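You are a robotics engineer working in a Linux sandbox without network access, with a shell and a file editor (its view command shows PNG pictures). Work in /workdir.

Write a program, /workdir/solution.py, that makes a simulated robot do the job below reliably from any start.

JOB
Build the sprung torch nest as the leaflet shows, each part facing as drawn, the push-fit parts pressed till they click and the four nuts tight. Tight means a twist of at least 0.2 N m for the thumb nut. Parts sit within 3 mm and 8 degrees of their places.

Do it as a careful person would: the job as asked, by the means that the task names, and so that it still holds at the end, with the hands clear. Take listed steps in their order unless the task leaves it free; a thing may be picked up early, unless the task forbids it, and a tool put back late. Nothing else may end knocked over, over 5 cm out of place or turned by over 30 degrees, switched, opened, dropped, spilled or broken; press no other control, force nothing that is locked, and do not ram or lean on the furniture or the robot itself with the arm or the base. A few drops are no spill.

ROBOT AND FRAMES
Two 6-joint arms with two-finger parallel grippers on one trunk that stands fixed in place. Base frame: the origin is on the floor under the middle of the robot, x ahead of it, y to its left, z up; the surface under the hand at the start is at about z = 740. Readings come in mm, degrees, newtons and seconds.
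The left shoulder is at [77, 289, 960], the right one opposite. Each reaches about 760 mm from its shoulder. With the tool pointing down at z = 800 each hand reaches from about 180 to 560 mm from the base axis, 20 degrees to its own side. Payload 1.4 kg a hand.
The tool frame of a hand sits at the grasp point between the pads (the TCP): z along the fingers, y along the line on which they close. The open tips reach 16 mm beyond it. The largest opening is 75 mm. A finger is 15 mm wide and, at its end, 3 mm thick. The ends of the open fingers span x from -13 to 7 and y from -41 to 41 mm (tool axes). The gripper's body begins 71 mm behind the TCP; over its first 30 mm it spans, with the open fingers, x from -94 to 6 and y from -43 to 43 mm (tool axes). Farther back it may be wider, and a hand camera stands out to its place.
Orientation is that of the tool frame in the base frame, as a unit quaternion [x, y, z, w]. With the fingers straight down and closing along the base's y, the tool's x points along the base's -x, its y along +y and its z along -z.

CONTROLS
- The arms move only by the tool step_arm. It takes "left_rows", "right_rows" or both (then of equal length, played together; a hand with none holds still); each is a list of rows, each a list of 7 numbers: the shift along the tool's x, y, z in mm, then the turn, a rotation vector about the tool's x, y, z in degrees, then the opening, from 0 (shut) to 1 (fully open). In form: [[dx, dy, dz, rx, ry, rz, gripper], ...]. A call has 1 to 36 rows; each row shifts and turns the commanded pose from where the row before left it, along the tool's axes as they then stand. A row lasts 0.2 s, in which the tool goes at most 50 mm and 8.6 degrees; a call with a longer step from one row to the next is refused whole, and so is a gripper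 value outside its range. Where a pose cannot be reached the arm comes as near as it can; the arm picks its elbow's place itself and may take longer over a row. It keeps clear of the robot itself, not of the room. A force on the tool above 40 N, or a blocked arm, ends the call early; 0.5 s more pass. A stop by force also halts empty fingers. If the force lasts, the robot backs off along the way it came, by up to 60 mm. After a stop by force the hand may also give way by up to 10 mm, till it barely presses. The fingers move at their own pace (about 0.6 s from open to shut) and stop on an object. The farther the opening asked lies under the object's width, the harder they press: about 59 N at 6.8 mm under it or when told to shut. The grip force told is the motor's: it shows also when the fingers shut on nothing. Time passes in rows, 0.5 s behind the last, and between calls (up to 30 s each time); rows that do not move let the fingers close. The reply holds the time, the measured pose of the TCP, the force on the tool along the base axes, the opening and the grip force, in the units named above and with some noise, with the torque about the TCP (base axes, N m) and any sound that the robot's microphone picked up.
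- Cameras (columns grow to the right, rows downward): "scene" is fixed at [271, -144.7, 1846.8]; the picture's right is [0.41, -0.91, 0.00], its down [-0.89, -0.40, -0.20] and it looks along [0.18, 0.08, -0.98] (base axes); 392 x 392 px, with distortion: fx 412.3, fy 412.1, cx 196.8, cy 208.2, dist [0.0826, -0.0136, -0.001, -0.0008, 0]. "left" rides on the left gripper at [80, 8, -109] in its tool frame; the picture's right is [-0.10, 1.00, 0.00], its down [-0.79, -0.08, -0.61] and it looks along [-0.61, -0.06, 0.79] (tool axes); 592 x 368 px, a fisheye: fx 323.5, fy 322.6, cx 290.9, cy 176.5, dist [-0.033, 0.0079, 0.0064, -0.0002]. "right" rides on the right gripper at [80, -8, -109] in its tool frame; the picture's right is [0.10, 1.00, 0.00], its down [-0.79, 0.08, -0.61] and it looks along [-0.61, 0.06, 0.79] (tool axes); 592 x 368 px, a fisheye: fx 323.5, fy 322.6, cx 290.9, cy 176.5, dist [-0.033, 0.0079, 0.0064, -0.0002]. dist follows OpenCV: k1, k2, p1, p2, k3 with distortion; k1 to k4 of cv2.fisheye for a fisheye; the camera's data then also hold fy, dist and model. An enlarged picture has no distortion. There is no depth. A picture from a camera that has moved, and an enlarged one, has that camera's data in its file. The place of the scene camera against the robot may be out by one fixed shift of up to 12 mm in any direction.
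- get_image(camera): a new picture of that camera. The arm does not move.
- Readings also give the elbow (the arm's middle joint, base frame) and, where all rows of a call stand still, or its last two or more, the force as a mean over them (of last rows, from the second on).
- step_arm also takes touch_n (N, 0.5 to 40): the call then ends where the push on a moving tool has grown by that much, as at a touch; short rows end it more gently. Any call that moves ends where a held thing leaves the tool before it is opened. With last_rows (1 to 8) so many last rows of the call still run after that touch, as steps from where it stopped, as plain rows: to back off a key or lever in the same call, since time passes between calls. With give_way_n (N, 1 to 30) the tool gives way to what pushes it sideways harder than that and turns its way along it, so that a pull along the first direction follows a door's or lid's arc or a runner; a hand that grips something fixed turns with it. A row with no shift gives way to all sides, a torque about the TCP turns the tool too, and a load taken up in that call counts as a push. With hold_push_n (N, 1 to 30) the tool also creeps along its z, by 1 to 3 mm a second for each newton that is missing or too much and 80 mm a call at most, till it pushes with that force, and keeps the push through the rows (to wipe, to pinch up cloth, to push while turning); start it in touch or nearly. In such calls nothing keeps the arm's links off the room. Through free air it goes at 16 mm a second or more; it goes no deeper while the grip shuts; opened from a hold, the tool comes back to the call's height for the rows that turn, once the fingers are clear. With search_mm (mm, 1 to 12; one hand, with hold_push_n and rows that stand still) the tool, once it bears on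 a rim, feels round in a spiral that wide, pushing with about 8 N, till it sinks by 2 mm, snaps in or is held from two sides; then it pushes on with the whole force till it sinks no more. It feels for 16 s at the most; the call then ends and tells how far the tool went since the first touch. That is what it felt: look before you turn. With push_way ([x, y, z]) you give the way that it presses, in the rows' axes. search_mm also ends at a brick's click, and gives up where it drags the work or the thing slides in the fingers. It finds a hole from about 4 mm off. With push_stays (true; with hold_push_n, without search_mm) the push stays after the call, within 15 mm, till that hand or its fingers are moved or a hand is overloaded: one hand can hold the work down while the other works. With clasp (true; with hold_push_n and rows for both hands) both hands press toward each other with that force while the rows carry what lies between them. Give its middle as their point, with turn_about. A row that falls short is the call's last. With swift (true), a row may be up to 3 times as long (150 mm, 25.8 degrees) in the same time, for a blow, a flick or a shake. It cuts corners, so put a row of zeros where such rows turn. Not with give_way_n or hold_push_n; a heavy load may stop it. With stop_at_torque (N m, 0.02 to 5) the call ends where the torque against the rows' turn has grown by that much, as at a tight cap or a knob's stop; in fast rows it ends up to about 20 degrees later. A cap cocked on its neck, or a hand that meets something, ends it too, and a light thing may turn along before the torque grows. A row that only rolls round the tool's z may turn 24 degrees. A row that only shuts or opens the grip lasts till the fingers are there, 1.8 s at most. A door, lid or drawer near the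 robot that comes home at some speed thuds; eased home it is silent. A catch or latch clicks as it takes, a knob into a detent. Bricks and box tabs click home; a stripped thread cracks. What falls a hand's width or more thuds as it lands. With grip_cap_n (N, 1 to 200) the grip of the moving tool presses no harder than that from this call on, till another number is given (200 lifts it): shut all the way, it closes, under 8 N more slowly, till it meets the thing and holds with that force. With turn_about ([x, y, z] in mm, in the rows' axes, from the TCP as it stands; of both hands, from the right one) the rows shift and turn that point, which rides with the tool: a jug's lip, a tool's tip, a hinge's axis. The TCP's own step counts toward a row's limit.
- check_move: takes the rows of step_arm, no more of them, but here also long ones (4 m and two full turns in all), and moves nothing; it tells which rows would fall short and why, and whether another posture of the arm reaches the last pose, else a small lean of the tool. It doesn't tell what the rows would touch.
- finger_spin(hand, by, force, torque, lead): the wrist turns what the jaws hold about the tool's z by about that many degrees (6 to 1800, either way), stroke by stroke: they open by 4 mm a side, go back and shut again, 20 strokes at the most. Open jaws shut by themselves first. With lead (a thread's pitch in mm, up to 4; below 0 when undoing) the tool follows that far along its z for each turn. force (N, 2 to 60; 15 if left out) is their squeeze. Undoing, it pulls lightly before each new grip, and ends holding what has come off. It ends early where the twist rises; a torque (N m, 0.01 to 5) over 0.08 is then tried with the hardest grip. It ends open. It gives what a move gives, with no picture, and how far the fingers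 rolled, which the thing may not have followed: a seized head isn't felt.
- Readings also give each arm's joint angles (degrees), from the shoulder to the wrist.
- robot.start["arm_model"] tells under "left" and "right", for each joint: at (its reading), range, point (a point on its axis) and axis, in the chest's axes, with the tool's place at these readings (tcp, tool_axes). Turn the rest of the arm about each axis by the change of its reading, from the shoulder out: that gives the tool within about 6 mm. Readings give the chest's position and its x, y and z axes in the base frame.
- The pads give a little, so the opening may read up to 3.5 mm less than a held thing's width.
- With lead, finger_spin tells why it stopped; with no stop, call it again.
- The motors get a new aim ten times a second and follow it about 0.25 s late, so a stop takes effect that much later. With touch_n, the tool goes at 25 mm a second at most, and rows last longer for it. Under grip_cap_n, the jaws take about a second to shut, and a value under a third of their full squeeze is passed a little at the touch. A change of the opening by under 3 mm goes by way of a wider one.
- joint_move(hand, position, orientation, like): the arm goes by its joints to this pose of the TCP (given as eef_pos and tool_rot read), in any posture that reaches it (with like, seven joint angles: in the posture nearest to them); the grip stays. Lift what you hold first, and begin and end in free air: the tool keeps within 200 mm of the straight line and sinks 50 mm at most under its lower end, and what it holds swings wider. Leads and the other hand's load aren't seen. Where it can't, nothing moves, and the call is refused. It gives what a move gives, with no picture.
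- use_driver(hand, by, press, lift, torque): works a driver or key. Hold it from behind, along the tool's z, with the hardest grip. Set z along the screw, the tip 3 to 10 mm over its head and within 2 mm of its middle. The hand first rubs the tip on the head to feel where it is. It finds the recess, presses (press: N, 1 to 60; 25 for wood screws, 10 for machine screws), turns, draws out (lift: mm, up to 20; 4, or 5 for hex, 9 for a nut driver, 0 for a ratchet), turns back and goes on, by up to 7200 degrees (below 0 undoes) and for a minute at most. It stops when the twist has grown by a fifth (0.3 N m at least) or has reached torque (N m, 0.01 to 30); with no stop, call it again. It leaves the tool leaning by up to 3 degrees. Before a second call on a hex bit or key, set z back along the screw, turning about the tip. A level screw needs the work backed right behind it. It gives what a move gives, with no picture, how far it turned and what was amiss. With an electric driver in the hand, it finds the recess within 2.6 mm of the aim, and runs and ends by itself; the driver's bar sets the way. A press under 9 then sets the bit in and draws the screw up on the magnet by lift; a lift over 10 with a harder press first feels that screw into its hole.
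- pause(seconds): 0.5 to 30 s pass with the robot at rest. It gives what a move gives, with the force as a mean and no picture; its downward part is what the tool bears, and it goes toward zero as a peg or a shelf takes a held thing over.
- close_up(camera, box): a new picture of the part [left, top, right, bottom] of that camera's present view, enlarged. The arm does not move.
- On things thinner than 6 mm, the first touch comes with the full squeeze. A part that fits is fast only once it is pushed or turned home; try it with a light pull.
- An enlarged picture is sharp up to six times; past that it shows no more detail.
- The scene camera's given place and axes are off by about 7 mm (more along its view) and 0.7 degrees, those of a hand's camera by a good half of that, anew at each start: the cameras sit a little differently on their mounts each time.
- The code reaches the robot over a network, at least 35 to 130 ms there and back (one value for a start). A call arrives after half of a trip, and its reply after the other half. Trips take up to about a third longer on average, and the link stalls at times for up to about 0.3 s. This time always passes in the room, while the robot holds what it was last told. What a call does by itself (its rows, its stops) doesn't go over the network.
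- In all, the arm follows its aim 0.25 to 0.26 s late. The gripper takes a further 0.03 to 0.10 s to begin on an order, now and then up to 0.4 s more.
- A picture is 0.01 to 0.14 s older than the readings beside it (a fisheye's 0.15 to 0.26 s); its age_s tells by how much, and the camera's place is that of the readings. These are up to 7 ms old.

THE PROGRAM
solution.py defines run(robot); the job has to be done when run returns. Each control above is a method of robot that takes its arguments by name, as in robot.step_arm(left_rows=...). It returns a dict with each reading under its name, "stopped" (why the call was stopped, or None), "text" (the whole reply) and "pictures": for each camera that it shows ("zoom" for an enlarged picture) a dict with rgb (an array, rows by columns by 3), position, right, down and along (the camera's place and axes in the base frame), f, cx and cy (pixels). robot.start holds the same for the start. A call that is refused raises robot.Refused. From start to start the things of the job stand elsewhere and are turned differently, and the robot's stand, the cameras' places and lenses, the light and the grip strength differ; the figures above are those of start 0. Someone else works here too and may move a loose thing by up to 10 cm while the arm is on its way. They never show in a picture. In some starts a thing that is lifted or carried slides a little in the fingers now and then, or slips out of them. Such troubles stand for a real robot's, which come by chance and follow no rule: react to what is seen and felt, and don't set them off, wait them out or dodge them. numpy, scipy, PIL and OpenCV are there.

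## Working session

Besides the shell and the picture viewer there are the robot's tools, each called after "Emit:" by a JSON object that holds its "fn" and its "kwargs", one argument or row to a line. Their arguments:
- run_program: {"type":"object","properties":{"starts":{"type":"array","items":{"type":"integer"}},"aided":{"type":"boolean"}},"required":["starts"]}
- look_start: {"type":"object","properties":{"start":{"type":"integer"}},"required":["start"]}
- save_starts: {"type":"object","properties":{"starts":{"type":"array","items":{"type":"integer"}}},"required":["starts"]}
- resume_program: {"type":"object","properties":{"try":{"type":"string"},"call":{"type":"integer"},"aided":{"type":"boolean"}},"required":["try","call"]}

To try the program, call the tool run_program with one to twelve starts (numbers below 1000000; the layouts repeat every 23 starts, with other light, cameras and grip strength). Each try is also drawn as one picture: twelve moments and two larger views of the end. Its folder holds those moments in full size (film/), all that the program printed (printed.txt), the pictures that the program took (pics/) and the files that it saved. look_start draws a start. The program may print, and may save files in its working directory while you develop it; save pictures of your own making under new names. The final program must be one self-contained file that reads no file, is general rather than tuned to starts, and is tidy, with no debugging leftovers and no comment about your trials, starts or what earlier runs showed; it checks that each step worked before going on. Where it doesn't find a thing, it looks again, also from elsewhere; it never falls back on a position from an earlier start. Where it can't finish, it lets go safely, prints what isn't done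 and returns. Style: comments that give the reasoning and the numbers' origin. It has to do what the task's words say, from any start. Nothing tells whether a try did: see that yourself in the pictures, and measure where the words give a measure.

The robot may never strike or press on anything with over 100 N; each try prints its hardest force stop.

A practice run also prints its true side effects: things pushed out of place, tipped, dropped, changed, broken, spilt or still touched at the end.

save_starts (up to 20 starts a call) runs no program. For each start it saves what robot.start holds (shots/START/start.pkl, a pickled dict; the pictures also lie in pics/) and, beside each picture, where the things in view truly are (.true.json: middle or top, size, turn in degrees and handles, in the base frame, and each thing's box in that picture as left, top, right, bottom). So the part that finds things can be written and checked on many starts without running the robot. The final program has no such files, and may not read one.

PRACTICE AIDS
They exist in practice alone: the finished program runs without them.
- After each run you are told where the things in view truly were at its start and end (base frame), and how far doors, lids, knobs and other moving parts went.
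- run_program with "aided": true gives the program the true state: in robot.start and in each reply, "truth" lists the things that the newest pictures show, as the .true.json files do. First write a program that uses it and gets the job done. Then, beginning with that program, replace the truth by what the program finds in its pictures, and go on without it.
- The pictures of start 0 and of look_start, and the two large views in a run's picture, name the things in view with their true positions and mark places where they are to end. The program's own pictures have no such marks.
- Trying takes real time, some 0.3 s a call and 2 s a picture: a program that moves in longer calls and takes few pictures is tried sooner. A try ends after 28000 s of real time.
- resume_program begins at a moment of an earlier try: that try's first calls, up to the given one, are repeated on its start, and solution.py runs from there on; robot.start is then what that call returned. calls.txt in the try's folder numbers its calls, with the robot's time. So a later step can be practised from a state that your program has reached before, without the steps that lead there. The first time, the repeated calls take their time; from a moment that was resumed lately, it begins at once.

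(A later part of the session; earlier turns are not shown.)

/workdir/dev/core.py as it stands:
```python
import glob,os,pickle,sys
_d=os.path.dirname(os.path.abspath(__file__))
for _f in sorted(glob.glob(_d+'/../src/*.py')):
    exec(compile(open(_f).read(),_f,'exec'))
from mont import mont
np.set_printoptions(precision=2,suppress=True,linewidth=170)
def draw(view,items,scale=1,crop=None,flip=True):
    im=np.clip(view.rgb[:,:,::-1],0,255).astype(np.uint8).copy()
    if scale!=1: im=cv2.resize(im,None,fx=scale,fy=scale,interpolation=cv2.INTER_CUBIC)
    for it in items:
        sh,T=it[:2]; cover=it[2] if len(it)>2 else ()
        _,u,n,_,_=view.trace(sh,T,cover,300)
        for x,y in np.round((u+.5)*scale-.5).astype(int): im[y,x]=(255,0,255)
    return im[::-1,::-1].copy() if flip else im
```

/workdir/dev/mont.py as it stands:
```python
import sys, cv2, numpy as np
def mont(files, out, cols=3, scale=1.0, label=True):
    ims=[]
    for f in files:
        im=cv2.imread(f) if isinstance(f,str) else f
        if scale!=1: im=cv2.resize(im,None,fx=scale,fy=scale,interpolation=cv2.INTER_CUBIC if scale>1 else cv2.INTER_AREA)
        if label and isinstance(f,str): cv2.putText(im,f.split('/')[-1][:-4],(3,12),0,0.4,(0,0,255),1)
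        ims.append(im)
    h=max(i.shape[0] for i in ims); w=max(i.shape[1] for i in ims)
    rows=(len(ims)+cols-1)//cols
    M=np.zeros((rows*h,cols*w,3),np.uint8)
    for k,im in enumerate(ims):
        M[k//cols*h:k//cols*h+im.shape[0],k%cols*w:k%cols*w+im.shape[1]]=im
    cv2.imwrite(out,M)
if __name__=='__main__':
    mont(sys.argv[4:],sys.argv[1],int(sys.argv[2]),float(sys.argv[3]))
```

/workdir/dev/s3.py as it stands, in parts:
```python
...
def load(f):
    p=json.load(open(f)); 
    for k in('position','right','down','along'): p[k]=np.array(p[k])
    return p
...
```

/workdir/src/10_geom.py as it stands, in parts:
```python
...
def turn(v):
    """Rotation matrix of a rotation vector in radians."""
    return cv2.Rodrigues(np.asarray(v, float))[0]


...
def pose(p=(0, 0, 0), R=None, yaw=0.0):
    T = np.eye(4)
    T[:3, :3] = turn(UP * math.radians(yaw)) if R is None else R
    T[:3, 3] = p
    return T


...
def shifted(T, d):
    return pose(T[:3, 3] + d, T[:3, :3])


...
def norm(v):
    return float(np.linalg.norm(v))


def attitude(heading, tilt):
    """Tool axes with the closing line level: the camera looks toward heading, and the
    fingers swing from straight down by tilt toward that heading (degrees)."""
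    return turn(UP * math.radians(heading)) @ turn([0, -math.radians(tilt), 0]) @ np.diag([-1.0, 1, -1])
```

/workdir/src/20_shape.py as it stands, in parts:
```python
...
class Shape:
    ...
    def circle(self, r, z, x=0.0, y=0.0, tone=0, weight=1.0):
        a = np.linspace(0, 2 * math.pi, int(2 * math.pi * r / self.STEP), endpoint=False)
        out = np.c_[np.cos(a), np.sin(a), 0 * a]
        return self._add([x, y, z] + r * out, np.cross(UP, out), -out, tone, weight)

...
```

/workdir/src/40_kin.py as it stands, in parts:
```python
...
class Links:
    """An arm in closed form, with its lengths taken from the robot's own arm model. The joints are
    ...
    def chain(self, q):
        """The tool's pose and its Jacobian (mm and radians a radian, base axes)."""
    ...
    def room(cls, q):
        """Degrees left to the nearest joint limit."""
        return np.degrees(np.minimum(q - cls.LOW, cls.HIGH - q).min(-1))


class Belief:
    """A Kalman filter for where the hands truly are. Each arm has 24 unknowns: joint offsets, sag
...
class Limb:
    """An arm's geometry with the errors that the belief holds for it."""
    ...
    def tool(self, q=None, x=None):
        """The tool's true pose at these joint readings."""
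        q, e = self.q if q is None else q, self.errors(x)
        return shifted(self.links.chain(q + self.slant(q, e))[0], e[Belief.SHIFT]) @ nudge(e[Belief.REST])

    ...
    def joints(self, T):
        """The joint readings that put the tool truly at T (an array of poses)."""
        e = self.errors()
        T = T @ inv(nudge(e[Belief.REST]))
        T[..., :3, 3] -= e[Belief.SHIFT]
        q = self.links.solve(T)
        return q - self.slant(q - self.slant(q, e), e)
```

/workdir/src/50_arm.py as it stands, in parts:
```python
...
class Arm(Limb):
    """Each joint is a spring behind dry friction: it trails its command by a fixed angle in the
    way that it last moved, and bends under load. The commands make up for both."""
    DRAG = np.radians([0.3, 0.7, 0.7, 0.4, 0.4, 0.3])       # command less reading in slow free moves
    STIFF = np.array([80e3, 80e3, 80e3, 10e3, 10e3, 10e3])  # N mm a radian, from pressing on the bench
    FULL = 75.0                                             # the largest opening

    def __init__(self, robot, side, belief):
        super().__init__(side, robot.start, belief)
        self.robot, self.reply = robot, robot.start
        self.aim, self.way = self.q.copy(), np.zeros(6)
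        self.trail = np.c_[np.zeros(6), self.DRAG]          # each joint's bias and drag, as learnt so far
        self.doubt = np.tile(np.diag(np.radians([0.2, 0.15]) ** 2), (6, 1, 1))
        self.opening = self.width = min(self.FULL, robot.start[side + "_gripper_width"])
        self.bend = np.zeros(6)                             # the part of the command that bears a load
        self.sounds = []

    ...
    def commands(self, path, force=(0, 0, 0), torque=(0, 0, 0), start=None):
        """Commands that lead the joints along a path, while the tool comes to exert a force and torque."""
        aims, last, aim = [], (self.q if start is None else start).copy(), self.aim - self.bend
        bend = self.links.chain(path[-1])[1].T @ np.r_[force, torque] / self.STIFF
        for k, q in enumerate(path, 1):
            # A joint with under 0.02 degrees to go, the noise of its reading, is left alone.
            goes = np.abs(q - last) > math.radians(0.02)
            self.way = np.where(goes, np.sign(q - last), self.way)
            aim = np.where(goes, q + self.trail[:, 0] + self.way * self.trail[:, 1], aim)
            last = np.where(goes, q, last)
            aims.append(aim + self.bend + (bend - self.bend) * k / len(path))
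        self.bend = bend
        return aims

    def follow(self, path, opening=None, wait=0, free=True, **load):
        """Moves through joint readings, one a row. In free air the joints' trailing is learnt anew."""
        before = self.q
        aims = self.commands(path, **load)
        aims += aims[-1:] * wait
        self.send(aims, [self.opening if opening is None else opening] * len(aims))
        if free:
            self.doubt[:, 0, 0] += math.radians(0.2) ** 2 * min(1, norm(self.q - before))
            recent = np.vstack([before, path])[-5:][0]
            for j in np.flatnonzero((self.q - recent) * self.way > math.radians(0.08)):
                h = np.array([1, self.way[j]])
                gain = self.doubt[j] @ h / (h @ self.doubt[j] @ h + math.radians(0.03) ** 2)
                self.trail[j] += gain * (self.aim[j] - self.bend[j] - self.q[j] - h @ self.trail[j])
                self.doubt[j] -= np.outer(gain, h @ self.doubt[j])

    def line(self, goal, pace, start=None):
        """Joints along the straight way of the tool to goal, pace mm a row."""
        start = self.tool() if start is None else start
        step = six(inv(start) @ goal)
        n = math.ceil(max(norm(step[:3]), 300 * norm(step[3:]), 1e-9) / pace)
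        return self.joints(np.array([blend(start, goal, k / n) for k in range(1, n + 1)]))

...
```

```bash
cd /workdir; cat > dev/plot.py <<'E'
import cv2,numpy as np
COL=[(200,60,0),(0,0,220),(0,150,0),(150,0,150),(0,140,200),(90,90,90)]
def plot(series,title='',w=460,h=340):
    im=np.full((h,w,3),255,np.uint8)
    X=np.concatenate([s[0] for s in series]); Y=np.concatenate([s[1] for s in series])
    x0,x1,y0,y1=X.min(),X.max()+1e-9,Y.min(),Y.max()+1e-9
    f=lambda x,y:(int(45+(x-x0)/(x1-x0)*(w-55)),int(h-25-(y-y0)/(y1-y0)*(h-45)))
    for t in np.linspace(0,1,5):
        cv2.line(im,f(x0,y0+t*(y1-y0)),f(x1,y0+t*(y1-y0)),(225,)*3); cv2.putText(im,'%.3g'%(y0+t*(y1-y0)),(0,f(x0,y0+t*(y1-y0))[1]),0,.38,0)
        cv2.line(im,f(x0+t*(x1-x0),y0),f(x0+t*(x1-x0),y1),(225,)*3); cv2.putText(im,'%.3g'%(x0+t*(x1-x0)),(f(x0+t*(x1-x0),y0)[0]-15,h-8),0,.38,0)
    for c,s in zip(COL*5,series):
        p=[f(*v) for v in zip(s[0],s[1])]
        if len(s)<3:
            for a,b in zip(p,p[1:]): cv2.line(im,a,b,c,1,cv2.LINE_AA)
        for a in p: cv2.circle(im,a,2,c,-1)
    cv2.putText(im,title,(50,14),0,.5,0); return im
E
python3 - <<'E'
import pickle,numpy as np,sys
sys.path.insert(0,'dev'); from plot import plot; from mont import mont
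np.set_printoptions(precision=2,suppress=True,linewidth=170)
log=pickle.load(open('runs/012_start1/log.pkl','rb'))
A=np.degrees([l[1] for l in log]); Q=np.degrees([l[2] for l in log]); 
mont([plot([(A[:52,j],Q[:52,j]),(A[:52,j],A[:52,j])],'j%d'%(j+1)) for j in range(6)],'v/a.png',3)
for l,a,q in list(zip(log,A,Q))[46:]: print(l[0],a-q)
E
```

```text
small [0.25 0.52 0.26 0.22 0.18 0.24]
wait [0.24 0.51 0.23 0.26 0.17 0.23]
wait [0.24 0.53 0.18 0.3  0.17 0.23]
wait [0.23 0.43 0.37 0.1  0.15 0.11]
wait [0.23 0.43 0.35 0.12 0.15 0.11]
wait [0.22 0.45 0.3  0.16 0.15 0.11]
big2 [-0.19 -0.89 -0.8  -0.6  -0.28 -0.18]
wait [-0.19 -0.78 -0.96 -0.41 -0.28 -0.17]
big2 [0.45 0.85 0.02 0.98 0.44 0.4 ]
wait [0.49 0.83 0.01 0.9  0.61 0.51]
big5 [-0.31 -1.16 -0.43 -0.7  -0.61 -0.31]
wait [-0.31 -1.18 -0.35 -0.76 -0.6  -0.31]
big5 [0.34 0.62 0.55 0.54 0.14 0.23]
wait [0.34 0.64 0.37 0.59 0.15 0.23]
big12 [-0.21 -0.98 -0.45 -0.46 -0.19 -0.21]
wait [-0.2  -0.98 -0.46 -0.46 -0.18 -0.2 ]
big12 [0.3  0.46 0.65 0.38 0.42 0.35]
wait [0.28 0.47 0.6  0.41 0.41 0.34]
big25 [-0.28 -0.97 -0.52 -0.66 -0.48 -0.32]
wait [-0.27 -0.99 -0.47 -0.69 -0.47 -0.3 ]
big25 [0.23 0.63 0.24 0.24 0.02 0.14]
wait [0.22 0.7  0.13 0.28 0.02 0.14]
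dither [ 0.14 -0.01  0.15 -0.44 -0.01  0.15]
on [0.36 0.77 0.44 0.32 0.25 0.45]
dither [ 0.12  0.   -0.17 -0.07 -0.07 -0.11]
on [0.21 0.9  0.15 0.55 0.14 0.24]
dither [ 0.02  0.03  0.01 -0.45 -0.13  0.04]
on [0.29 0.78 0.19 0.22 0.29 0.12]
```

View /workdir/v/a.png

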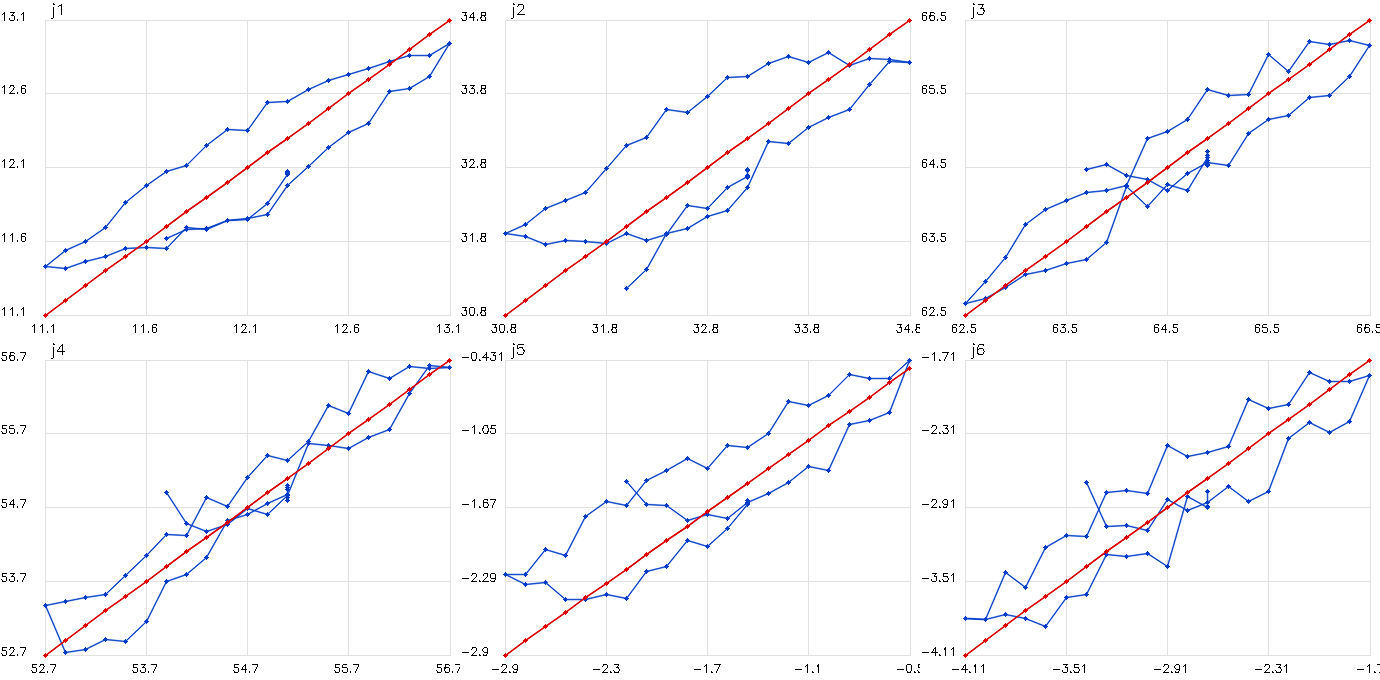

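```bash
cd /workdir/dev; cat > j1.py <<'E'
from core import *
from plot import plot
log=pickle.load(open('../runs/012_start1/log.pkl','rb'))
st=pickle.load(open('../shots/1/start.pkl','rb')); L=Limb('right',st,Belief())
A=np.degrees([l[1] for l in log]); Q=np.degrees([l[2] for l in log]); R=np.array([l[3]['right_joint angles'] for l in log])[:,[0,1,3,4,5,6]]
print(Q[0],R[0],Q[14],R[14])
sg=np.sign((Q[14]-Q[0])*(R[14]-R[0])); R=R*sg; R+=(Q-R).mean(0); print(sg,(Q-R).std(0))
lag=np.array([np.degrees(L.links.chain(l[2])[1].T@-np.r_[l[3]['right_wrist_force'],1000*np.array(l[3]['right_moment'])]/Arm.STIFF) for l in log])
for i in list(range(16,36)): print(i,A[i]-Q[i],A[i]-R[i],lag[i])
mont([plot([(A[:52,j],R[:52,j]),(A[:52,j],A[:52,j]),(A[:52,j],(Q+lag)[:52,j])],'j%d'%(j+1)) for j in range(6)],'../v/a.png',3)
print(log[20][3]['text'])
E
python3 j1.py
```

```text
[11.65 31.21 64.48 54.91 -1.45 -2.71] [11.6 31.2 78.3 41.  88.5 -2.8] [12.97 34.26 66.15 56.6  -0.43 -1.84] [12.9 34.2 80.  42.7 89.5 -1.8]
[1. 1. 1. 1. 1. 1.] [0.03 0.06 0.09 0.08 0.06 0.06]
16 [ 0.04  0.12 -0.07 -0.32 -0.16 -0.07] [ 0.04  0.16 -0.05 -0.39 -0.13 -0.14] [ 0.08 -0.5  -0.84 -4.4  -0.48  0.2 ]
17 [-0.02  0.01 -0.31 -0.35 -0.31 -0.26] [-0.06 -0.14 -0.15 -0.49 -0.25 -0.26] [-0.09 -0.33 -0.92 -5.55  0.13  0.13]
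18 [-0.07 -0.36 -0.1  -0.65 -0.26 -0.12] [-0.06 -0.24 -0.25 -0.59 -0.17 -0.08] [ 0.05 -0.51 -1.   -5.61 -0.34 -0.15]
19 [-0.13 -0.42 -0.53 -0.27 -0.29 -0.2 ] [-0.16 -0.44 -0.45 -0.29 -0.29 -0.3 ] [ 0.19 -0.22 -0.33 -1.62 -0.54 -0.1 ]
20 [-0.19 -0.71 -0.19 -0.59 -0.45 -0.4 ] [-0.16 -0.64 -0.35 -0.49 -0.41 -0.42] [-0.28 -0.86 -0.9  -3.29  0.7  -0.25]
21 [-0.23 -0.81 -0.38 -0.29 -0.29 -0.14] [-0.16 -0.84 -0.35 -0.39 -0.13 -0.04] [-0.16 -0.45 -0.23 -0.09  0.43 -0.24]
22 [-0.25 -0.84 -0.66 -0.24 -0.3  -0.21] [-0.26 -0.84 -0.55 -0.29 -0.25 -0.26] [-0.49 -0.5  -0.19  0.36  1.16 -0.5 ]
23 [-0.34 -1.01 -0.45 -0.51 -0.44 -0.3 ] [-0.36 -1.04 -0.55 -0.49 -0.37 -0.38] [-0.28 -1.12 -0.95 -2.78  0.83 -0.38]
24 [-0.25 -0.96 -0.49 -0.41 -0.36 -0.5 ] [-0.26 -0.94 -0.55 -0.29 -0.39 -0.5 ] [-0.05 -0.33 -0.09  0.55  0.11 -0.2 ]
25 [-0.36 -0.94 -0.6  -0.22 -0.57 -0.24] [-0.36 -1.04 -0.45 -0.39 -0.51 -0.22] [ 0.   -0.32  0.13  2.17 -0.03 -0.09]
26 [-0.35 -1.19 -0.15 -0.54 -0.58 -0.38] [-0.36 -1.14 -0.15 -0.59 -0.63 -0.34] [-0.35 -0.66 -0.61 -1.99  0.81 -0.62]
27 [-0.32 -1.01 -0.29 -0.22 -0.63 -0.48] [-0.36 -0.94 -0.45 -0.19 -0.65 -0.46] [-0.3   0.07  0.55  3.82  0.74 -0.2 ]
28 [-0.37 -1.1  -0.46 -0.44 -0.54 -0.25] [-0.36 -1.04 -0.55 -0.39 -0.57 -0.28] [ 0.14 -0.83 -0.66 -1.92 -0.45 -0.19]
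29 [-0.38 -0.99 -0.55 -0.36 -0.69 -0.37] [-0.36 -1.04 -0.55 -0.39 -0.69 -0.3 ] [-0.35 -0.61 -0.5  -1.34  0.82 -0.55]
30 [-0.36 -0.86 -0.63 -0.28 -0.68 -0.39] [-0.36 -0.94 -0.55 -0.39 -0.71 -0.42] [-0.2  -0.61 -0.23  0.55  0.53 -0.38]
31 [-0.29 -0.95 -0.62 -0.21 -0.48 -0.19] [-0.26 -0.94 -0.65 -0.19 -0.53 -0.24] [-0.03 -0.54 -0.29 -0.12 -0.08 -0.24]
32 [-0.3  -1.04 -0.37 -0.38 -0.64 -0.43] [-0.26 -1.04 -0.35 -0.39 -0.65 -0.36] [-0.25 -0.8  -0.66 -1.88  0.59 -0.21]
33 [-0.33 -1.03 -0.25 -0.52 -0.56 -0.17] [-0.36 -0.94 -0.35 -0.49 -0.57 -0.18] [-0.01 -0.21  0.09  1.36 -0.22 -0.03]
34 [-0.33 -1.1  -0.16 -0.67 -0.68 -0.3 ] [-0.36 -1.14 -0.15 -0.69 -0.69 -0.3 ] [-0.19 -0.78 -0.58 -1.48  0.42 -0.47]
35 [-0.22 -0.86 -0.02  0.17 -0.47 -0.17] [-0.26 -0.84 -0.05  0.11 -0.47 -0.18] [ 0.04 -0.04  0.36  2.72 -0.23  0.06]
time: 23.2
left_eef_pos: [322.7, 324.5, 1028.9]
left_tool_rot: [0.002, 1.0, 0.001, -0.001]
left_wrist_force: [-3.1, 0.3, -2.1]
left_moment: [0.03, -0.04, -0.02]
left_gripper_width: 75.2
left_finger_force: 0.1
left_joint angles: [-4.5, 8.8, 0.0, 83.9, 87.3, 90.1, -4.7]
left_elbow: [117.4, 304.8, 1221.0]
right_eef_pos: [523.6, -194.6, 897.4]
right_tool_rot: [-0.127, 0.97, 0.026, 0.207]
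right_wrist_force: [-2.0, 0.4, -2.4]
right_moment: [-0.01, -0.01, -0.01]
right_gripper_width: 30.6
right_finger_force: 0.1
right_joint angles: [12.7, 34.3, 0.0, 79.4, 42.2, 89.2, -2.0]
right_elbow: [226.7, -262.4, 1177.3]
right joints allow a turn about the tool's z of: [120.0, -120.0]
chest position: [0.1, 0.1, 959.9]
chest axes: [[1.0, 0.0, 0.0], [0.0, 1.0, 0.0], [0.0, 0.0, 1.0]]
```

View /workdir/v/a.png

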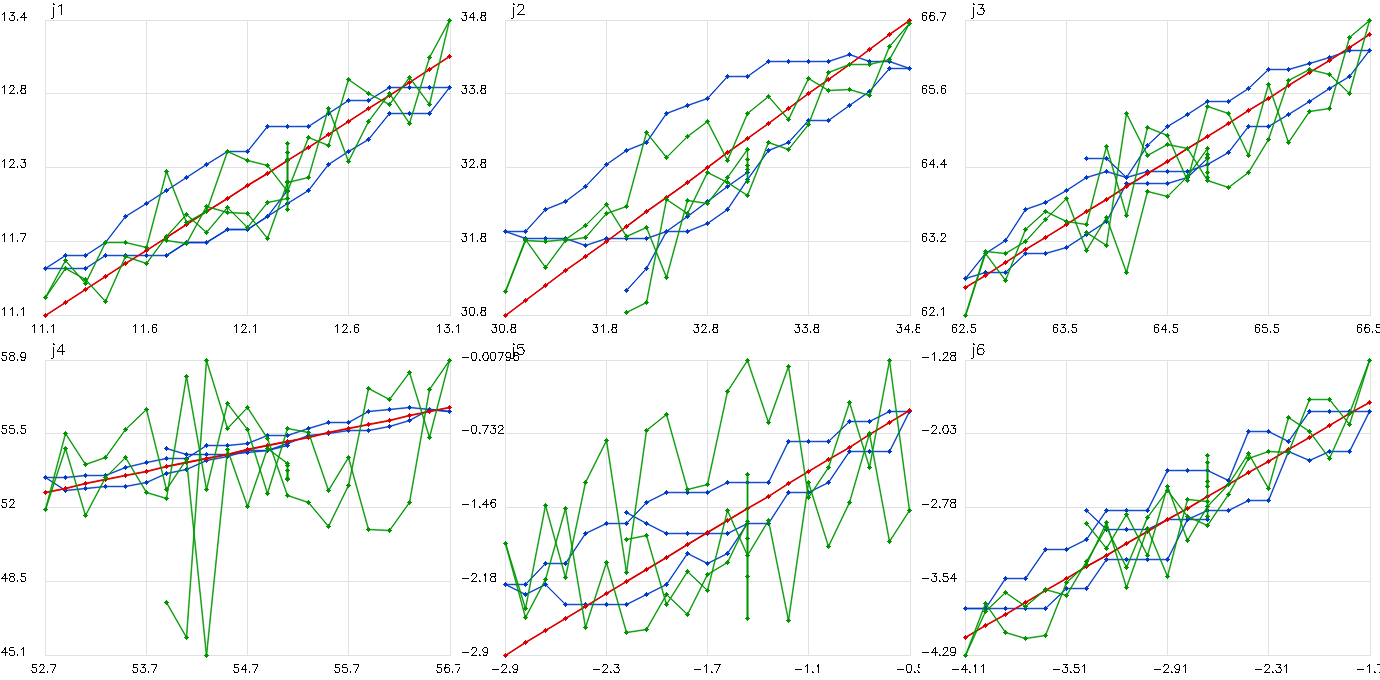

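```bash
cd /workdir; python3 - <<'E'
s=open('src/50_arm.py').read()
s=s.replace('''    DRAG = np.radians([0.3, 0.7, 0.7, 0.4, 0.4, 0.3])       # command less reading in slow free moves
''','''    DRAG = np.radians([0.25, 0.8, 0.5, 0.35, 0.3, 0.25])    # command less reading in slow free moves
    LEAST = np.radians([0.025, 0.03, 0.04, 0.06, 0.08, 0.15])   # turns that shift the tool by 0.25 mm
    JITTER = np.r_[[0.4] * 3, np.radians([0.1] * 3)]        # scatter of where a call ends
''')
s=s.replace('''        self.trail = np.c_[np.zeros(6), self.DRAG]          # each joint's bias and drag, as learnt so far
        self.doubt = np.tile(np.diag(np.radians([0.2, 0.15]) ** 2), (6, 1, 1))
''','''        self.trail = np.r_[np.zeros(6), self.DRAG]          # each joint's bias and drag, as learnt so far
        self.doubt = np.diag(np.r_[np.radians([0.15] * 6), 0.3 * self.DRAG] ** 2)
''')
s=s.replace('''            # A joint with under 0.02 degrees to go, the noise of its reading, is left alone.
            goes = np.abs(q - last) > math.radians(0.02)''','''            goes = np.abs(q - last) > self.LEAST''')
s=s.replace("q + self.trail[:, 0] + self.way * self.trail[:, 1]","q + self.trail[:6] + self.way * self.trail[6:]")
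a=s.index("        if free:\n"); b=s.index("    def line(")
s=s[:a]+'''        if free:
            self.learn_trail(before, np.vstack([before, path])[-5:][0])

    def learn_trail(self, before, recent):
        """A Kalman step from the joints that were sliding when the move ended."""
        self.doubt[:6, :6] += np.diag((0.2 * self.DRAG) ** 2) * min(1, 0.1 + norm(self.q - before))
        slid = (self.q - recent) * self.way > 3 * self.LEAST
        H = np.c_[np.eye(6), np.diag(self.way)][slid]
        spread = np.linalg.pinv(self.links.chain(self.q)[1])[slid] * self.JITTER
        noise = spread @ spread.T + np.diag((0.15 * self.DRAG[slid]) ** 2)
        gain = self.doubt @ H.T @ np.linalg.inv(H @ self.doubt @ H.T + noise)
        self.trail += gain @ ((self.aim - self.bend - self.q)[slid] - H @ self.trail)
        self.doubt -= gain @ H @ self.doubt

'''+s[b:]
open('src/50_arm.py','w').write(s)
E
cat > solution.py <<'E'
import sys; sys.path.insert(0,'/workdir/dev')
from core import *
def run(robot):
    sys.stdout=open('out.txt','w',buffering=1); bel=Belief(); a=Arm(robot,'right',bel); L=Arm(robot,'left',bel); log=[]
    rng=np.random.default_rng(1)
    def rec(tag,goal):
        r=a.reply; log.append((tag,a.aim.copy(),a.q.copy(),a.way.copy(),a.trail.copy(),a.joints(goal),a.tool()[:3,3]-goal[:3,3]))
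        print(tag,(a.tool()[:3,3]-goal[:3,3]).round(1),end=' ')
    G=pose([330,300,1050],attitude(0,0)); L.follow(L.line(G,35))
    for i in range(14):
        r=rng.uniform(400,680); az=rng.uniform(0,25); t=np.clip((r-470)/4.2+rng.uniform(3,12),0,54)
        G=pose([60+r*math.cos(az/57.3),-300+r*math.sin(az/57.3),930],attitude(az+rng.uniform(-20,20)*(r<620),t))
        if Links.room(a.joints(G))<0: continue
        print('%.0f %.0f'%(r,np.degrees(a.joints(G)[2])),end=' ')
        G1=shifted(G,[0,0,-25])
        a.follow(np.vstack([a.line(G,35),a.line(G1,7,G)]),30); rec('far',G1)
        G=shifted(G1,[*rng.normal(0,1.5,2),-10]); a.follow(a.line(G,5)); rec('down',G)
        a.follow(a.line(G,5)); rec('fix',G)
        G=shifted(G,[0,0,-6]); a.follow(a.line(G,3)); rec('in',G); print()
    print(np.degrees(a.trail))
    pickle.dump(log,open('log.pkl','wb'))
E
```

```text
(no output)
```

Emit:
{"fn": "run_program", "kwargs": {
  "starts": [1,5],
  "aided": true
}}

```text
start 1: the program ran to its end; ended at 40 s after 29 calls; force stops 0; side effects: none; picture: runs/013_start1/film.png
truly, at the start (base frame, mm): nest base middle [544.0, -113.0, 779.0], turned -91.0 degrees; die spring middle [379.0, 61.0, 755.0], turned -97.0 degrees; die spring middle [646.0, -22.0, 755.0], turned -93.0 degrees; die spring middle [551.0, 169.0, 755.0], turned -172.0 degrees; die spring middle [402.0, -20.0, 755.0], turned 103.0 degrees; nest plate middle [659.0, 138.0, 751.0], turned -91.0 degrees; guide bush middle [391.0, -169.0, 748.0], turned 155.0 degrees; guide bush middle [447.0, -108.0, 748.0], turned -63.0 degrees; guide bush middle [401.0, -347.0, 748.0], turned 88.0 degrees; guide bush middle [447.0, -319.0, 748.0], turned -106.0 degrees; limit switch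 middle [457.0, 220.0, 755.0], turned 74.0 degrees; stop buffer middle [448.0, 123.0, 753.0], turned 162.0 degrees; stop buffer middle [455.0, 31.0, 753.0], turned 102.0 degrees; thumb nut middle [652.0, -421.0, 747.0], turned 158.0 degrees; thumb nut middle [291.0, -274.0, 747.0], turned -134.0 degrees; thumb nut middle [459.0, -259.0, 747.0], turned 179.0 degrees
truly, at the end (base frame, mm): nest base middle [544.0, -113.0, 779.0], turned -91.0 degrees; die spring middle [379.0, 61.0, 755.0], turned -97.0 degrees; die spring middle [646.0, -22.0, 755.0], turned -93.0 degrees; die spring middle [402.0, -20.0, 755.0], turned 103.0 degrees; nest plate middle [659.0, 138.0, 751.0], turned -91.0 degrees; guide bush middle [391.0, -169.0, 748.0], turned 155.0 degrees; guide bush middle [447.0, -108.0, 748.0], turned -63.0 degrees; guide bush middle [401.0, -347.0, 748.0], turned 88.0 degrees; guide bush middle [447.0, -319.0, 748.0], turned -106.0 degrees; limit switch middle [457.0, 220.0, 755.0], turned 74.0 degrees; stop buffer middle [448.0, 123.0, 753.0], turned 162.0 degrees; stop buffer middle [455.0, 31.0, 753.0], turned 102.0 degrees; thumb nut middle [652.0, -421.0, 747.0], turned 158.0 degrees; thumb nut middle [291.0, -274.0, 747.0], turned -134.0 degrees; thumb nut middle [459.0, -259.0, 747.0], turned 179.0 degrees; thumb nut middle [527.0, -302.0, 747.0], turned 109.0 degrees

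start 5: the program ran to its end; ended at 39 s after 29 calls; force stops 0; side effects: none; picture: runs/013_start5/film.png
truly, at the start (base frame, mm): nest base middle [532.0, -78.0, 779.0], turned -90.0 degrees; die spring middle [338.0, -10.0, 755.0], turned 102.0 degrees; die spring middle [533.0, 212.0, 755.0], turned -20.0 degrees; die spring middle [403.0, -183.0, 755.0], turned 40.0 degrees; die spring middle [293.0, 9.0, 755.0], turned 136.0 degrees; nest plate middle [639.0, 202.0, 751.0], turned 71.0 degrees; guide bush middle [423.0, -12.0, 748.0], turned 15.0 degrees; guide bush middle [588.0, -315.0, 748.0], turned 91.0 degrees; guide bush middle [499.0, -271.0, 748.0], turned -134.0 degrees; guide bush middle [682.0, -279.0, 748.0], turned 123.0 degrees; limit switch middle [690.0, -97.0, 755.0], turned -53.0 degrees; stop buffer middle [401.0, 49.0, 753.0], turned -160.0 degrees; stop buffer middle [465.0, 144.0, 753.0], turned -125.0 degrees; thumb nut middle [465.0, -346.0, 747.0], turned -161.0 degrees; thumb nut middle [371.0, -331.0, 747.0], turned 81.0 degrees; thumb nut middle [317.0, -242.0, 747.0], turned -136.0 degrees
truly, at the end (base frame, mm): nest base middle [532.0, -78.0, 779.0], turned -90.0 degrees; die spring middle [338.0, -10.0, 755.0], turned 102.0 degrees; die spring middle [533.0, 212.0, 755.0], turned -20.0 degrees; die spring middle [403.0, -183.0, 755.0], turned 40.0 degrees; die spring middle [293.0, 9.0, 755.0], turned 136.0 degrees; nest plate middle [639.0, 202.0, 751.0], turned 71.0 degrees; guide bush middle [423.0, -12.0, 748.0], turned 15.0 degrees; guide bush middle [588.0, -315.0, 748.0], turned 91.0 degrees; guide bush middle [499.0, -271.0, 748.0], turned -134.0 degrees; guide bush middle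 [682.0, -279.0, 748.0], turned 123.0 degrees; limit switch middle [690.0, -97.0, 755.0], turned -53.0 degrees; stop buffer middle [401.0, 49.0, 753.0], turned -160.0 degrees; stop buffer middle [465.0, 144.0, 753.0], turned -125.0 degrees; thumb nut middle [465.0, -346.0, 747.0], turned -161.0 degrees; thumb nut middle [371.0, -331.0, 747.0], turned 81.0 degrees; thumb nut middle [317.0, -242.0, 747.0], turned -136.0 degrees
```

```bash
cd /workdir; cat runs/013_start1/out.txt runs/013_start5/out.txt
```

```text
554 33 far [ 0.6 -0.5 11.2] down [-1.3  1.  -1.3] fix [-1.1 -0.3 -1.5] in [0.2 1.5 1.2] 
536 37 far [-0.2 -1.1 -1.6] down [-0.2 -0.4  1. ] fix [-0.2 -0.5  1. ] in [ 0.6 -0.1  1.5] 
575 26 far [ 1.1 -0.8  3.1] down [ 0.4 -0.3  1.7] fix [ 0.3 -0.3  1.7] in [ 0.  -0.6 -1. ] 
529 26 far [-0.8 -1.9 -8.3] down [-1.   0.3 -6.3] fix [-0.4 -1.4 -5.3] in [ 0.7 -0.6 -2. ] 
635 30 far [0.5 0.3 8.4] down [ 0.9 -0.2  6.5] fix [ 0.8 -0.3  6.5] in [ 0.8 -0.1  7.9] 
645 22 far [ 0.1  1.2 12.5] down [-0.4  1.  -1.4] fix [-0.2  0.2 -1.1] in [-0.2  0.1  2.2] 
634 19 far [ 0.2  0.1 -3.5] down [0.1 0.5 1.5] fix [-0.4 -0.9 -1.7] in [ 0.8 -0.1  3.1] 
[-0.02  0.41 -0.01 -0.16 -0.09  0.    0.14  0.36  0.43  0.37  0.16  0.25]
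554 33 far [-1.2 -1.6  0.7] down [ 0.2  1.6 -1.5] fix [-0.2 -0.9 -3.2] in [0.5 0.4 1.2] 
536 37 far [0.1 1.  0.2] down [ 0.5 -0.5 -0.1] fix [0.  0.6 0.2] in [1.  0.2 0. ] 
575 26 far [-0.1  1.2 -2.4] down [-0.7  1.  -0.6] fix [-0.6  0.8 -0.4] in [0.1 0.2 0.6] 
529 26 far [-0.  -1.1  0. ] down [-0.3  0.5 -0.2] fix [-1.6 -0.1  0.6] in [-1.   0.5 -3.1] 
635 30 far [ 0.4 -3.  -2.6] down [ 0.1 -2.1 -1.2] fix [ 0.  -1.9 -2.6] in [ 0.5 -1.7 -3.6] 
645 22 far [-0.2  1.5  6.5] down [0.5 2.5 3.3] fix [-1.6  1.4 -3.3] in [-0.3  0.8 -4.2] 
634 19 far [-1.4  0.3 -5.7] down [0.4 1.  4.6] fix [ 0.2  0.7 -0.5] in [1.8 0.7 4.9] 
[-0.13 -0.41 -0.02 -0.09 -0.01  0.    0.11  0.78  0.42  0.27  0.3   0.25]
```

```bash
cd /workdir/dev; cat > j2.py <<'E'
from core import *
for run in('013_start1','013_start5'):
  log=pickle.load(open(f'../runs/{run}/log.pkl','rb')); pq=log[0][2]; pa=log[0][1]
  for tag,aim,q,way,trail,goal,e in log[:20]:
    print('%4s'%tag,'q',np.degrees(q[1:4]).round(0),'daim',np.degrees(aim-pa)[1:4].round(1),'dq',np.degrees(q-pq)[1:4].round(1),'way',way[1:4],'lag',np.degrees(aim-q)[1:4],'z%.1f'%e[2]); pq=q; pa=aim
E
python3 j2.py
```

```text
 far q [48. 40. 61.] daim [0. 0. 0.] dq [0. 0. 0.] way [-1.  1. -1.] lag [ 0.42  0.5  -0.47] z11.2
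down q [49. 43. 58.] daim [ 1.2  3.  -2.7] dq [ 0.7  3.4 -2.8] way [ 1.  1. -1.] lag [ 0.85  0.1  -0.35] z-1.3
 fix q [49. 43. 58.] daim [-0.  -1.1  0.8] dq [ 0.1 -0.1  0. ] way [ 1. -1.  1.] lag [ 0.77 -0.94  0.41] z-1.5
  in q [49. 44. 57.] daim [ 0.1  2.2 -2.1] dq [ 0.   0.9 -1.2] way [ 1.  1. -1.] lag [ 0.84  0.4  -0.45] z1.2
 far q [47. 44. 62.] daim [-2.6 -0.6  5.5] dq [-2.2 -0.   5.1] way [-1.  1. -1.] lag [ 0.42 -0.15 -0.08] z-1.6
down q [47. 46. 61.] daim [ 0.3  2.3 -2.3] dq [-0.   1.8 -1.8] way [ 1.  1. -1.] lag [ 0.79  0.38 -0.59] z1.0
 fix q [47. 46. 61.] daim [ 0.  0. -0.] dq [ 0.  -0.1  0.1] way [ 1.  1. -1.] lag [ 0.76  0.46 -0.7 ] z1.0
  in q [47. 47. 59.] daim [ 0.1  1.2 -1.3] dq [ 0.1  1.2 -1.5] way [ 1.  1. -1.] lag [ 0.8   0.41 -0.47] z1.5
 far q [53. 33. 62.] daim [  5.5 -12.6   1.6] dq [  6.4 -13.7   2.4] way [-1.  1. -1.] lag [-0.06  1.54 -1.32] z3.1
down q [53. 37. 58.] daim [ 0.3  2.1 -2.2] dq [-0.5  3.5 -3.3] way [-1.  1. -1.] lag [ 0.73  0.07 -0.2 ] z1.7
 fix q [53. 36. 59.] daim [ 0.5 -1.   0.8] dq [ 0.1 -0.3  0.3] way [ 1. -1.  1.] lag [ 1.12 -0.62  0.36] z1.7
  in q [53. 38. 57.] daim [ 0.1  2.3 -2.1] dq [ 0.2  1.5 -1.4] way [ 1.  1. -1.] lag [ 1.01  0.21 -0.33] z-1.0
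 far q [52. 34. 72.] daim [-2.3 -3.4 15.1] dq [-1.  -3.3 15.1] way [-1.  1. -1.] lag [-0.34  0.19 -0.28] z-8.3
down q [52. 37. 70.] daim [-1.1  3.3 -2.7] dq [-0.2  2.2 -1.7] way [-1.  1. -1.] lag [-1.22  1.27 -1.23] z-6.3
 fix q [52. 37. 70.] daim [-0.3  0.  -0.1] dq [-0.4  0.6 -0.6] way [-1.  1. -1.] lag [-1.13  0.65 -0.7 ] z-5.3
  in q [51. 38. 69.] daim [-0.3  1.4 -1.4] dq [-0.2  1.1 -1.3] way [-1.  1. -1.] lag [-1.18  1.   -0.81] z-2.0
 far q [55. 36. 41.] daim [  5.3  -2.5 -27. ] dq [  3.4  -2.  -27.2] way [ 1.  1. -1.] lag [ 0.79  0.53 -0.68] z8.4
down q [55. 39. 38.] daim [-0.   2.3 -2.3] dq [-0.   2.8 -2.9] way [ 1.  1. -1.] lag [ 0.8   0.01 -0.1 ] z6.5
 fix q [55. 39. 38.] daim [ 0.  -0.9  0.8] dq [-0.   0.1 -0. ] way [ 1. -1.  1.] lag [ 0.85 -0.97  0.75] z6.5
  in q [55. 40. 37.] daim [ 0.2  1.9 -2. ] dq [-0.   1.2 -1.3] way [ 1.  1. -1.] lag [ 1.05 -0.21  0.08] z7.9
 far q [49. 39. 62.] daim [0. 0. 0.] dq [0. 0. 0.] way [-1.  1. -1.] lag [-0.81  0.79 -0.94] z0.7
down q [49. 42. 59.] daim [-0.2  2.8 -2.8] dq [-0.   2.8 -2.9] way [-1.  1. -1.] lag [-1.    0.75 -0.81] z-1.5
 fix q [49. 43. 58.] daim [-0.   0.1 -0. ] dq [-0.1  0.6 -0.5] way [-1.  1. -1.] lag [-0.91  0.22 -0.36] z-3.2
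  in q [49. 43. 58.] daim [-0.1  1.2 -1.2] dq [ 0.1  0.3 -0.5] way [-1.  1. -1.] lag [-1.08  1.11 -1.11] z1.2
 far q [47. 43. 62.] daim [-2.1 -0.5  5.4] dq [-2.5  0.3  4.6] way [-1.  1. -1.] lag [-0.77  0.31 -0.34] z0.2
down q [47. 46. 60.] daim [ 1.6  2.4 -2.3] dq [ 0.   2.3 -2.2] way [ 1.  1. -1.] lag [ 0.78  0.42 -0.43] z-0.1
 fix q [47. 45. 61.] daim [-0.  -1.   0.9] dq [ 0.1 -0.3  0.3] way [ 1. -1.  1.] lag [ 0.64 -0.23  0.13] z0.2
  in q [47. 47. 59.] daim [ 0.   2.2 -2.1] dq [ 0.1  1.4 -1.6] way [ 1.  1. -1.] lag [ 0.58  0.6  -0.37] z0.0
 far q [53. 34. 61.] daim [  4.5 -12.5   1.6] dq [  6.2 -12.6   1.6] way [-1.  1. -1.] lag [-1.17  0.61 -0.39] z-2.4
down q [53. 36. 59.] daim [-0.   2.  -2.1] dq [-0.   1.9 -1.9] way [-1.  1. -1.] lag [-1.13  0.65 -0.58] z-0.6
 fix q [53. 36. 59.] daim [ 0. -0. -0.] dq [ 0.  -0.1  0.1] way [-1.  1. -1.] lag [-1.14  0.71 -0.66] z-0.4
  in q [53. 37. 57.] daim [ 0.   1.4 -1.4] dq [ 0.   1.1 -1.3] way [-1.  1. -1.] lag [-1.16  0.93 -0.76] z0.6
 far q [52. 33. 73.] daim [-1.9 -3.2 15.1] dq [-1.5 -3.7 15.5] way [-1.  1. -1.] lag [-1.47  1.41 -1.17] z0.0
down q [51. 38. 69.] daim [-0.6  3.3 -2.8] dq [-1.2  4.6 -3.7] way [-1.  1. -1.] lag [-0.86  0.15 -0.24] z-0.2
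 fix q [51. 38. 70.] daim [ 1.7 -1.   0.8] dq [ 0.1 -0.4  0.7] way [ 1. -1.  1.] lag [ 0.77 -0.47 -0.1 ] z0.6
  in q [51. 40. 68.] daim [ 0.1  2.4 -2.2] dq [ 0.1  1.9 -2.1] way [ 1.  1. -1.] lag [ 0.71 -0.03 -0.23] z-3.1
 far q [55. 37. 40.] daim [  4.6  -2.7 -27. ] dq [  4.6  -2.4 -27.3] way [ 1.  1. -1.] lag [ 0.69 -0.28  0.11] z-2.6
down q [56. 39. 39.] daim [ 0.   2.2 -2.2] dq [ 0.3  1.3 -1.4] way [ 1.  1. -1.] lag [ 0.45  0.61 -0.73] z-1.2
 fix q [56. 39. 38.] daim [-1.7 -0.  -0. ] dq [-0.1  0.7 -0.7] way [-1.  1. -1.] lag [-1.11 -0.08 -0.08] z-2.6
  in q [56. 40. 37.] daim [ 1.8  1.  -1.2] dq [ 0.3  1.1 -1.5] way [ 1.  1. -1.] lag [ 0.37 -0.19  0.25] z-3.6
```

```bash
cd /workdir; sed -i 's/JITTER = np.r_\[\[0.4\] \* 3/JITTER = np.r_[[0.55] * 3/' src/50_arm.py; cat > solution.py <<'E'
import sys; sys.path.insert(0,'/workdir/dev')
from core import *
def run(robot):
    sys.stdout=open('out.txt','w',buffering=1); bel=Belief(); a=Arm(robot,'right',bel); L=Arm(robot,'left',bel); log=[]
    rng=np.random.default_rng(1)
    def rec(tag,goal):
        e=turn([0,0,-az/57.3])@(a.tool()[:3,3]-goal[:3,3])
        r=a.reply; log.append((tag,a.aim.copy(),a.q.copy(),a.way.copy(),a.trail.copy(),a.joints(goal),e))
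        print(tag,e.round(1),end=' ')
    G=pose([330,300,1050],attitude(0,0)); L.follow(L.line(G,35))
    for i in range(9):
        r=(420,470,520,560,600,640,670,690,500)[i]; az=rng.uniform(0,25)
        for t in range(0,58,2):
            G=pose([60+r*math.cos(az/57.3),-300+r*math.sin(az/57.3),870],attitude(az+5,t))
            if a.joints(G)[2]>.8: break
        if Links.room(a.joints(G))<0: continue
        print('r%.0f t%d e%.0f'%(r,t,np.degrees(a.joints(G)[2])),end=' '); out=np.array([math.cos(az/57.3),math.sin(az/57.3),0])
        a.follow(a.line(shifted(G,-25*out+30*UP),35),30)
        a.follow(a.line(G,6)); rec('near',G)
        for k in range(4):
            P=shifted(G,-5*out+3*UP)
            n=(2,5)[k%2]
            a.follow(np.vstack([a.line(P,6),a.joints(P),a.line(G,5.9/n,P)])); rec('again%d'%n,G)
        G=shifted(G,[0,0,-6]); a.follow(a.line(G,3)); rec('in',G); print()
    print(np.degrees(a.trail))
    for tag in('near','again2','again5','in'): E=np.array([l[-1] for l in log if l[0]==tag]); print(tag,E.mean(0),np.sqrt((E**2).mean(0)))
    pickle.dump(log,open('log.pkl','wb'))
E
```

```text
(no output)
```

Emit:
{"fn": "run_program", "kwargs": {
  "starts": [1,5],
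  "aided": true
}}

```text
start 1: the program ran to its end; ended at 104 s after 64 calls; force stops 0; side effects: none; picture: runs/014_start1/film.png
truly, at the start (base frame, mm): nest base middle [544.0, -113.0, 779.0], turned -91.0 degrees; die spring middle [379.0, 61.0, 755.0], turned -97.0 degrees; die spring middle [646.0, -22.0, 755.0], turned -93.0 degrees; die spring middle [551.0, 169.0, 755.0], turned -172.0 degrees; die spring middle [402.0, -20.0, 755.0], turned 103.0 degrees; nest plate middle [659.0, 138.0, 751.0], turned -91.0 degrees; guide bush middle [391.0, -169.0, 748.0], turned 155.0 degrees; guide bush middle [447.0, -108.0, 748.0], turned -63.0 degrees; guide bush middle [401.0, -347.0, 748.0], turned 88.0 degrees; guide bush middle [447.0, -319.0, 748.0], turned -106.0 degrees; limit switch middle [457.0, 220.0, 755.0], turned 74.0 degrees; stop buffer middle [448.0, 123.0, 753.0], turned 162.0 degrees; stop buffer middle [455.0, 31.0, 753.0], turned 102.0 degrees; thumb nut middle [652.0, -421.0, 747.0], turned 158.0 degrees; thumb nut middle [291.0, -274.0, 747.0], turned -134.0 degrees; thumb nut middle [459.0, -259.0, 747.0], turned 179.0 degrees
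truly, at the end (base frame, mm): nest base middle [544.0, -113.0, 779.0], turned -91.0 degrees; die spring middle [379.0, 61.0, 755.0], turned -97.0 degrees; die spring middle [646.0, -22.0, 755.0], turned -93.0 degrees; die spring middle [551.0, 169.0, 755.0], turned -172.0 degrees; die spring middle [402.0, -20.0, 755.0], turned 103.0 degrees; nest plate middle [659.0, 138.0, 751.0], turned -91.0 degrees; guide bush middle [391.0, -169.0, 748.0], turned 155.0 degrees; guide bush middle [447.0, -108.0, 748.0], turned -63.0 degrees; guide bush middle [401.0, -347.0, 748.0], turned 88.0 degrees; guide bush middle [447.0, -319.0, 748.0], turned -106.0 degrees; limit switch middle [457.0, 220.0, 755.0], turned 74.0 degrees; stop buffer middle [448.0, 123.0, 753.0], turned 162.0 degrees; stop buffer middle [455.0, 31.0, 753.0], turned 102.0 degrees; thumb nut middle [652.0, -421.0, 747.0], turned 158.0 degrees; thumb nut middle [291.0, -274.0, 747.0], turned -134.0 degrees; thumb nut middle [459.0, -259.0, 747.0], turned 179.0 degrees

start 5: the program ran to its end; ended at 106 s after 64 calls; force stops 0; side effects: none; picture: runs/014_start5/film.png
truly, at the start (base frame, mm): nest base middle [532.0, -78.0, 779.0], turned -90.0 degrees; die spring middle [338.0, -10.0, 755.0], turned 102.0 degrees; die spring middle [533.0, 212.0, 755.0], turned -20.0 degrees; die spring middle [403.0, -183.0, 755.0], turned 40.0 degrees; die spring middle [293.0, 9.0, 755.0], turned 136.0 degrees; nest plate middle [639.0, 202.0, 751.0], turned 71.0 degrees; guide bush middle [423.0, -12.0, 748.0], turned 15.0 degrees; guide bush middle [588.0, -315.0, 748.0], turned 91.0 degrees; guide bush middle [499.0, -271.0, 748.0], turned -134.0 degrees; guide bush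 middle [682.0, -279.0, 748.0], turned 123.0 degrees; limit switch middle [690.0, -97.0, 755.0], turned -53.0 degrees; stop buffer middle [401.0, 49.0, 753.0], turned -160.0 degrees; stop buffer middle [465.0, 144.0, 753.0], turned -125.0 degrees; thumb nut middle [465.0, -346.0, 747.0], turned -161.0 degrees; thumb nut middle [371.0, -331.0, 747.0], turned 81.0 degrees; thumb nut middle [317.0, -242.0, 747.0], turned -136.0 degrees
truly, at the end (base frame, mm): nest base middle [532.0, -78.0, 779.0], turned -90.0 degrees; die spring middle [338.0, -10.0, 755.0], turned 102.0 degrees; die spring middle [533.0, 212.0, 755.0], turned -20.0 degrees; die spring middle [403.0, -183.0, 755.0], turned 40.0 degrees; die spring middle [293.0, 9.0, 755.0], turned 136.0 degrees; nest plate middle [639.0, 202.0, 751.0], turned 71.0 degrees; guide bush middle [423.0, -12.0, 748.0], turned 15.0 degrees; guide bush middle [588.0, -315.0, 748.0], turned 91.0 degrees; guide bush middle [499.0, -271.0, 748.0], turned -134.0 degrees; guide bush middle [682.0, -279.0, 748.0], turned 123.0 degrees; limit switch middle [690.0, -97.0, 755.0], turned -53.0 degrees; stop buffer middle [401.0, 49.0, 753.0], turned -160.0 degrees; stop buffer middle [465.0, 144.0, 753.0], turned -125.0 degrees; thumb nut middle [465.0, -346.0, 747.0], turned -161.0 degrees; thumb nut middle [371.0, -331.0, 747.0], turned 81.0 degrees; thumb nut middle [317.0, -242.0, 747.0], turned -136.0 degrees
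```

```bash
cd /workdir; cat runs/014_start1/out.txt; tail -5 runs/014_start5/out.txt
```

```text
r420 t0 e50 near [0.3 0.7 0.2] again2 [0.1 0.3 0.1] again5 [ 0.3 -1.6  0. ] again2 [ 0.2  0.3 -0.5] again5 [ 0.  -0.5  0. ] in [0.4 1.  1.1] 
r470 t12 e49 near [-1.  -0.6 -0.8] again2 [-1.3  1.1  0.3] again5 [-0.3 -0.2  0.5] again2 [0.  0.2 0.3] again5 [-0.3  1.4  0. ] in [-0.5 -0.5  0.5] 
r520 t22 e46 near [-1.3  0.8 -0.9] again2 [ 0.1 -0.2  1.1] again5 [ 0.1  1.1 -0.6] again2 [-0.2 -0.5  1.3] again5 [-1.6  0.5 -0.9] in [-0.3  0.2  0.1] 
r560 t32 e49 near [-0.8 -0.1  0.2] again2 [-1.6  0.2 -0.3] again5 [-0.5 -0.1  0.5] again2 [-0.4 -0.5  1.8] again5 [-1.5  1.5 -0.9] in [ 0.4 -0.2  1.1] 
r600 t42 e50 near [-0.9 -0.9  0. ] again2 [1.8 1.7 2.9] again5 [-0.2 -0.7 -0.6] again2 [1.  0.6 2.8] again5 [ 0.2 -0.9 -0.9] in [-0.3  0.3  1.1] 
r640 t50 e46 near [-1.4 -1.2 -0.3] again2 [ 1.8 -1.5  3.2] again5 [ 0.4 -1.2  1.4] again2 [ 0.8 -1.1  3.1] again5 [ 0.2 -1.4  0.2] in [ 0.1 -1.   0.8] 
r670 t56 e41 near [0.  0.1 0.2] again2 [ 0.3 -0.7  2.9] again5 [ 0.4 -0.1  0.7] again2 [ 0.3 -0.6  3.7] again5 [-2.1  1.2 -0.7] in [0.7 0.4 2. ] 
r690 t56 e26 near [-0.4  0.7  1.2] again2 [-0.3  0.1  4.1] again5 [-0.2  0.8  1. ] again2 [-0.6  0.1 -0.3] again5 [-0.4  0.4 -0.1] in [-1.  -0.1  3.4] 
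r500 t18 e47 near [-1.7 -0.9 -2. ] again2 [-0.9 -0.3 -0.1] again5 [-0.5 -0.8 -0.3] again2 [-0.8 -0.8  2. ] again5 [-1.4 -0.6 -0.3] in [ 0.6 -0.6  0.6] 
[ 0.1   0.43 -0.85  0.26 -0.02 -0.06  0.1   0.89  0.61  0.34  0.19  0.2 ]
near [-0.8  -0.14 -0.24] [1.02 0.75 0.89]
again2 [ 0.02 -0.09  1.58] [0.91 0.75 2.18]
again5 [-0.41 -0.06 -0.06] [0.84 0.96 0.66]
in [ 0.02 -0.04  1.19] [0.53 0.58 1.51]
[ 0.27  0.45 -1.02  0.46  0.03 -0.19  0.12  0.9   0.34  0.28  0.26  0.22]
near [0.51 0.25 0.22] [1.06 0.61 1.46]
again2 [ 0.51 -0.26  3.3 ] [1.13 0.71 4.  ]
again5 [-0.97  0.16 -1.46] [1.27 0.76 1.78]
in [-0.43 -0.15  0.09] [0.91 0.75 1.77]
```

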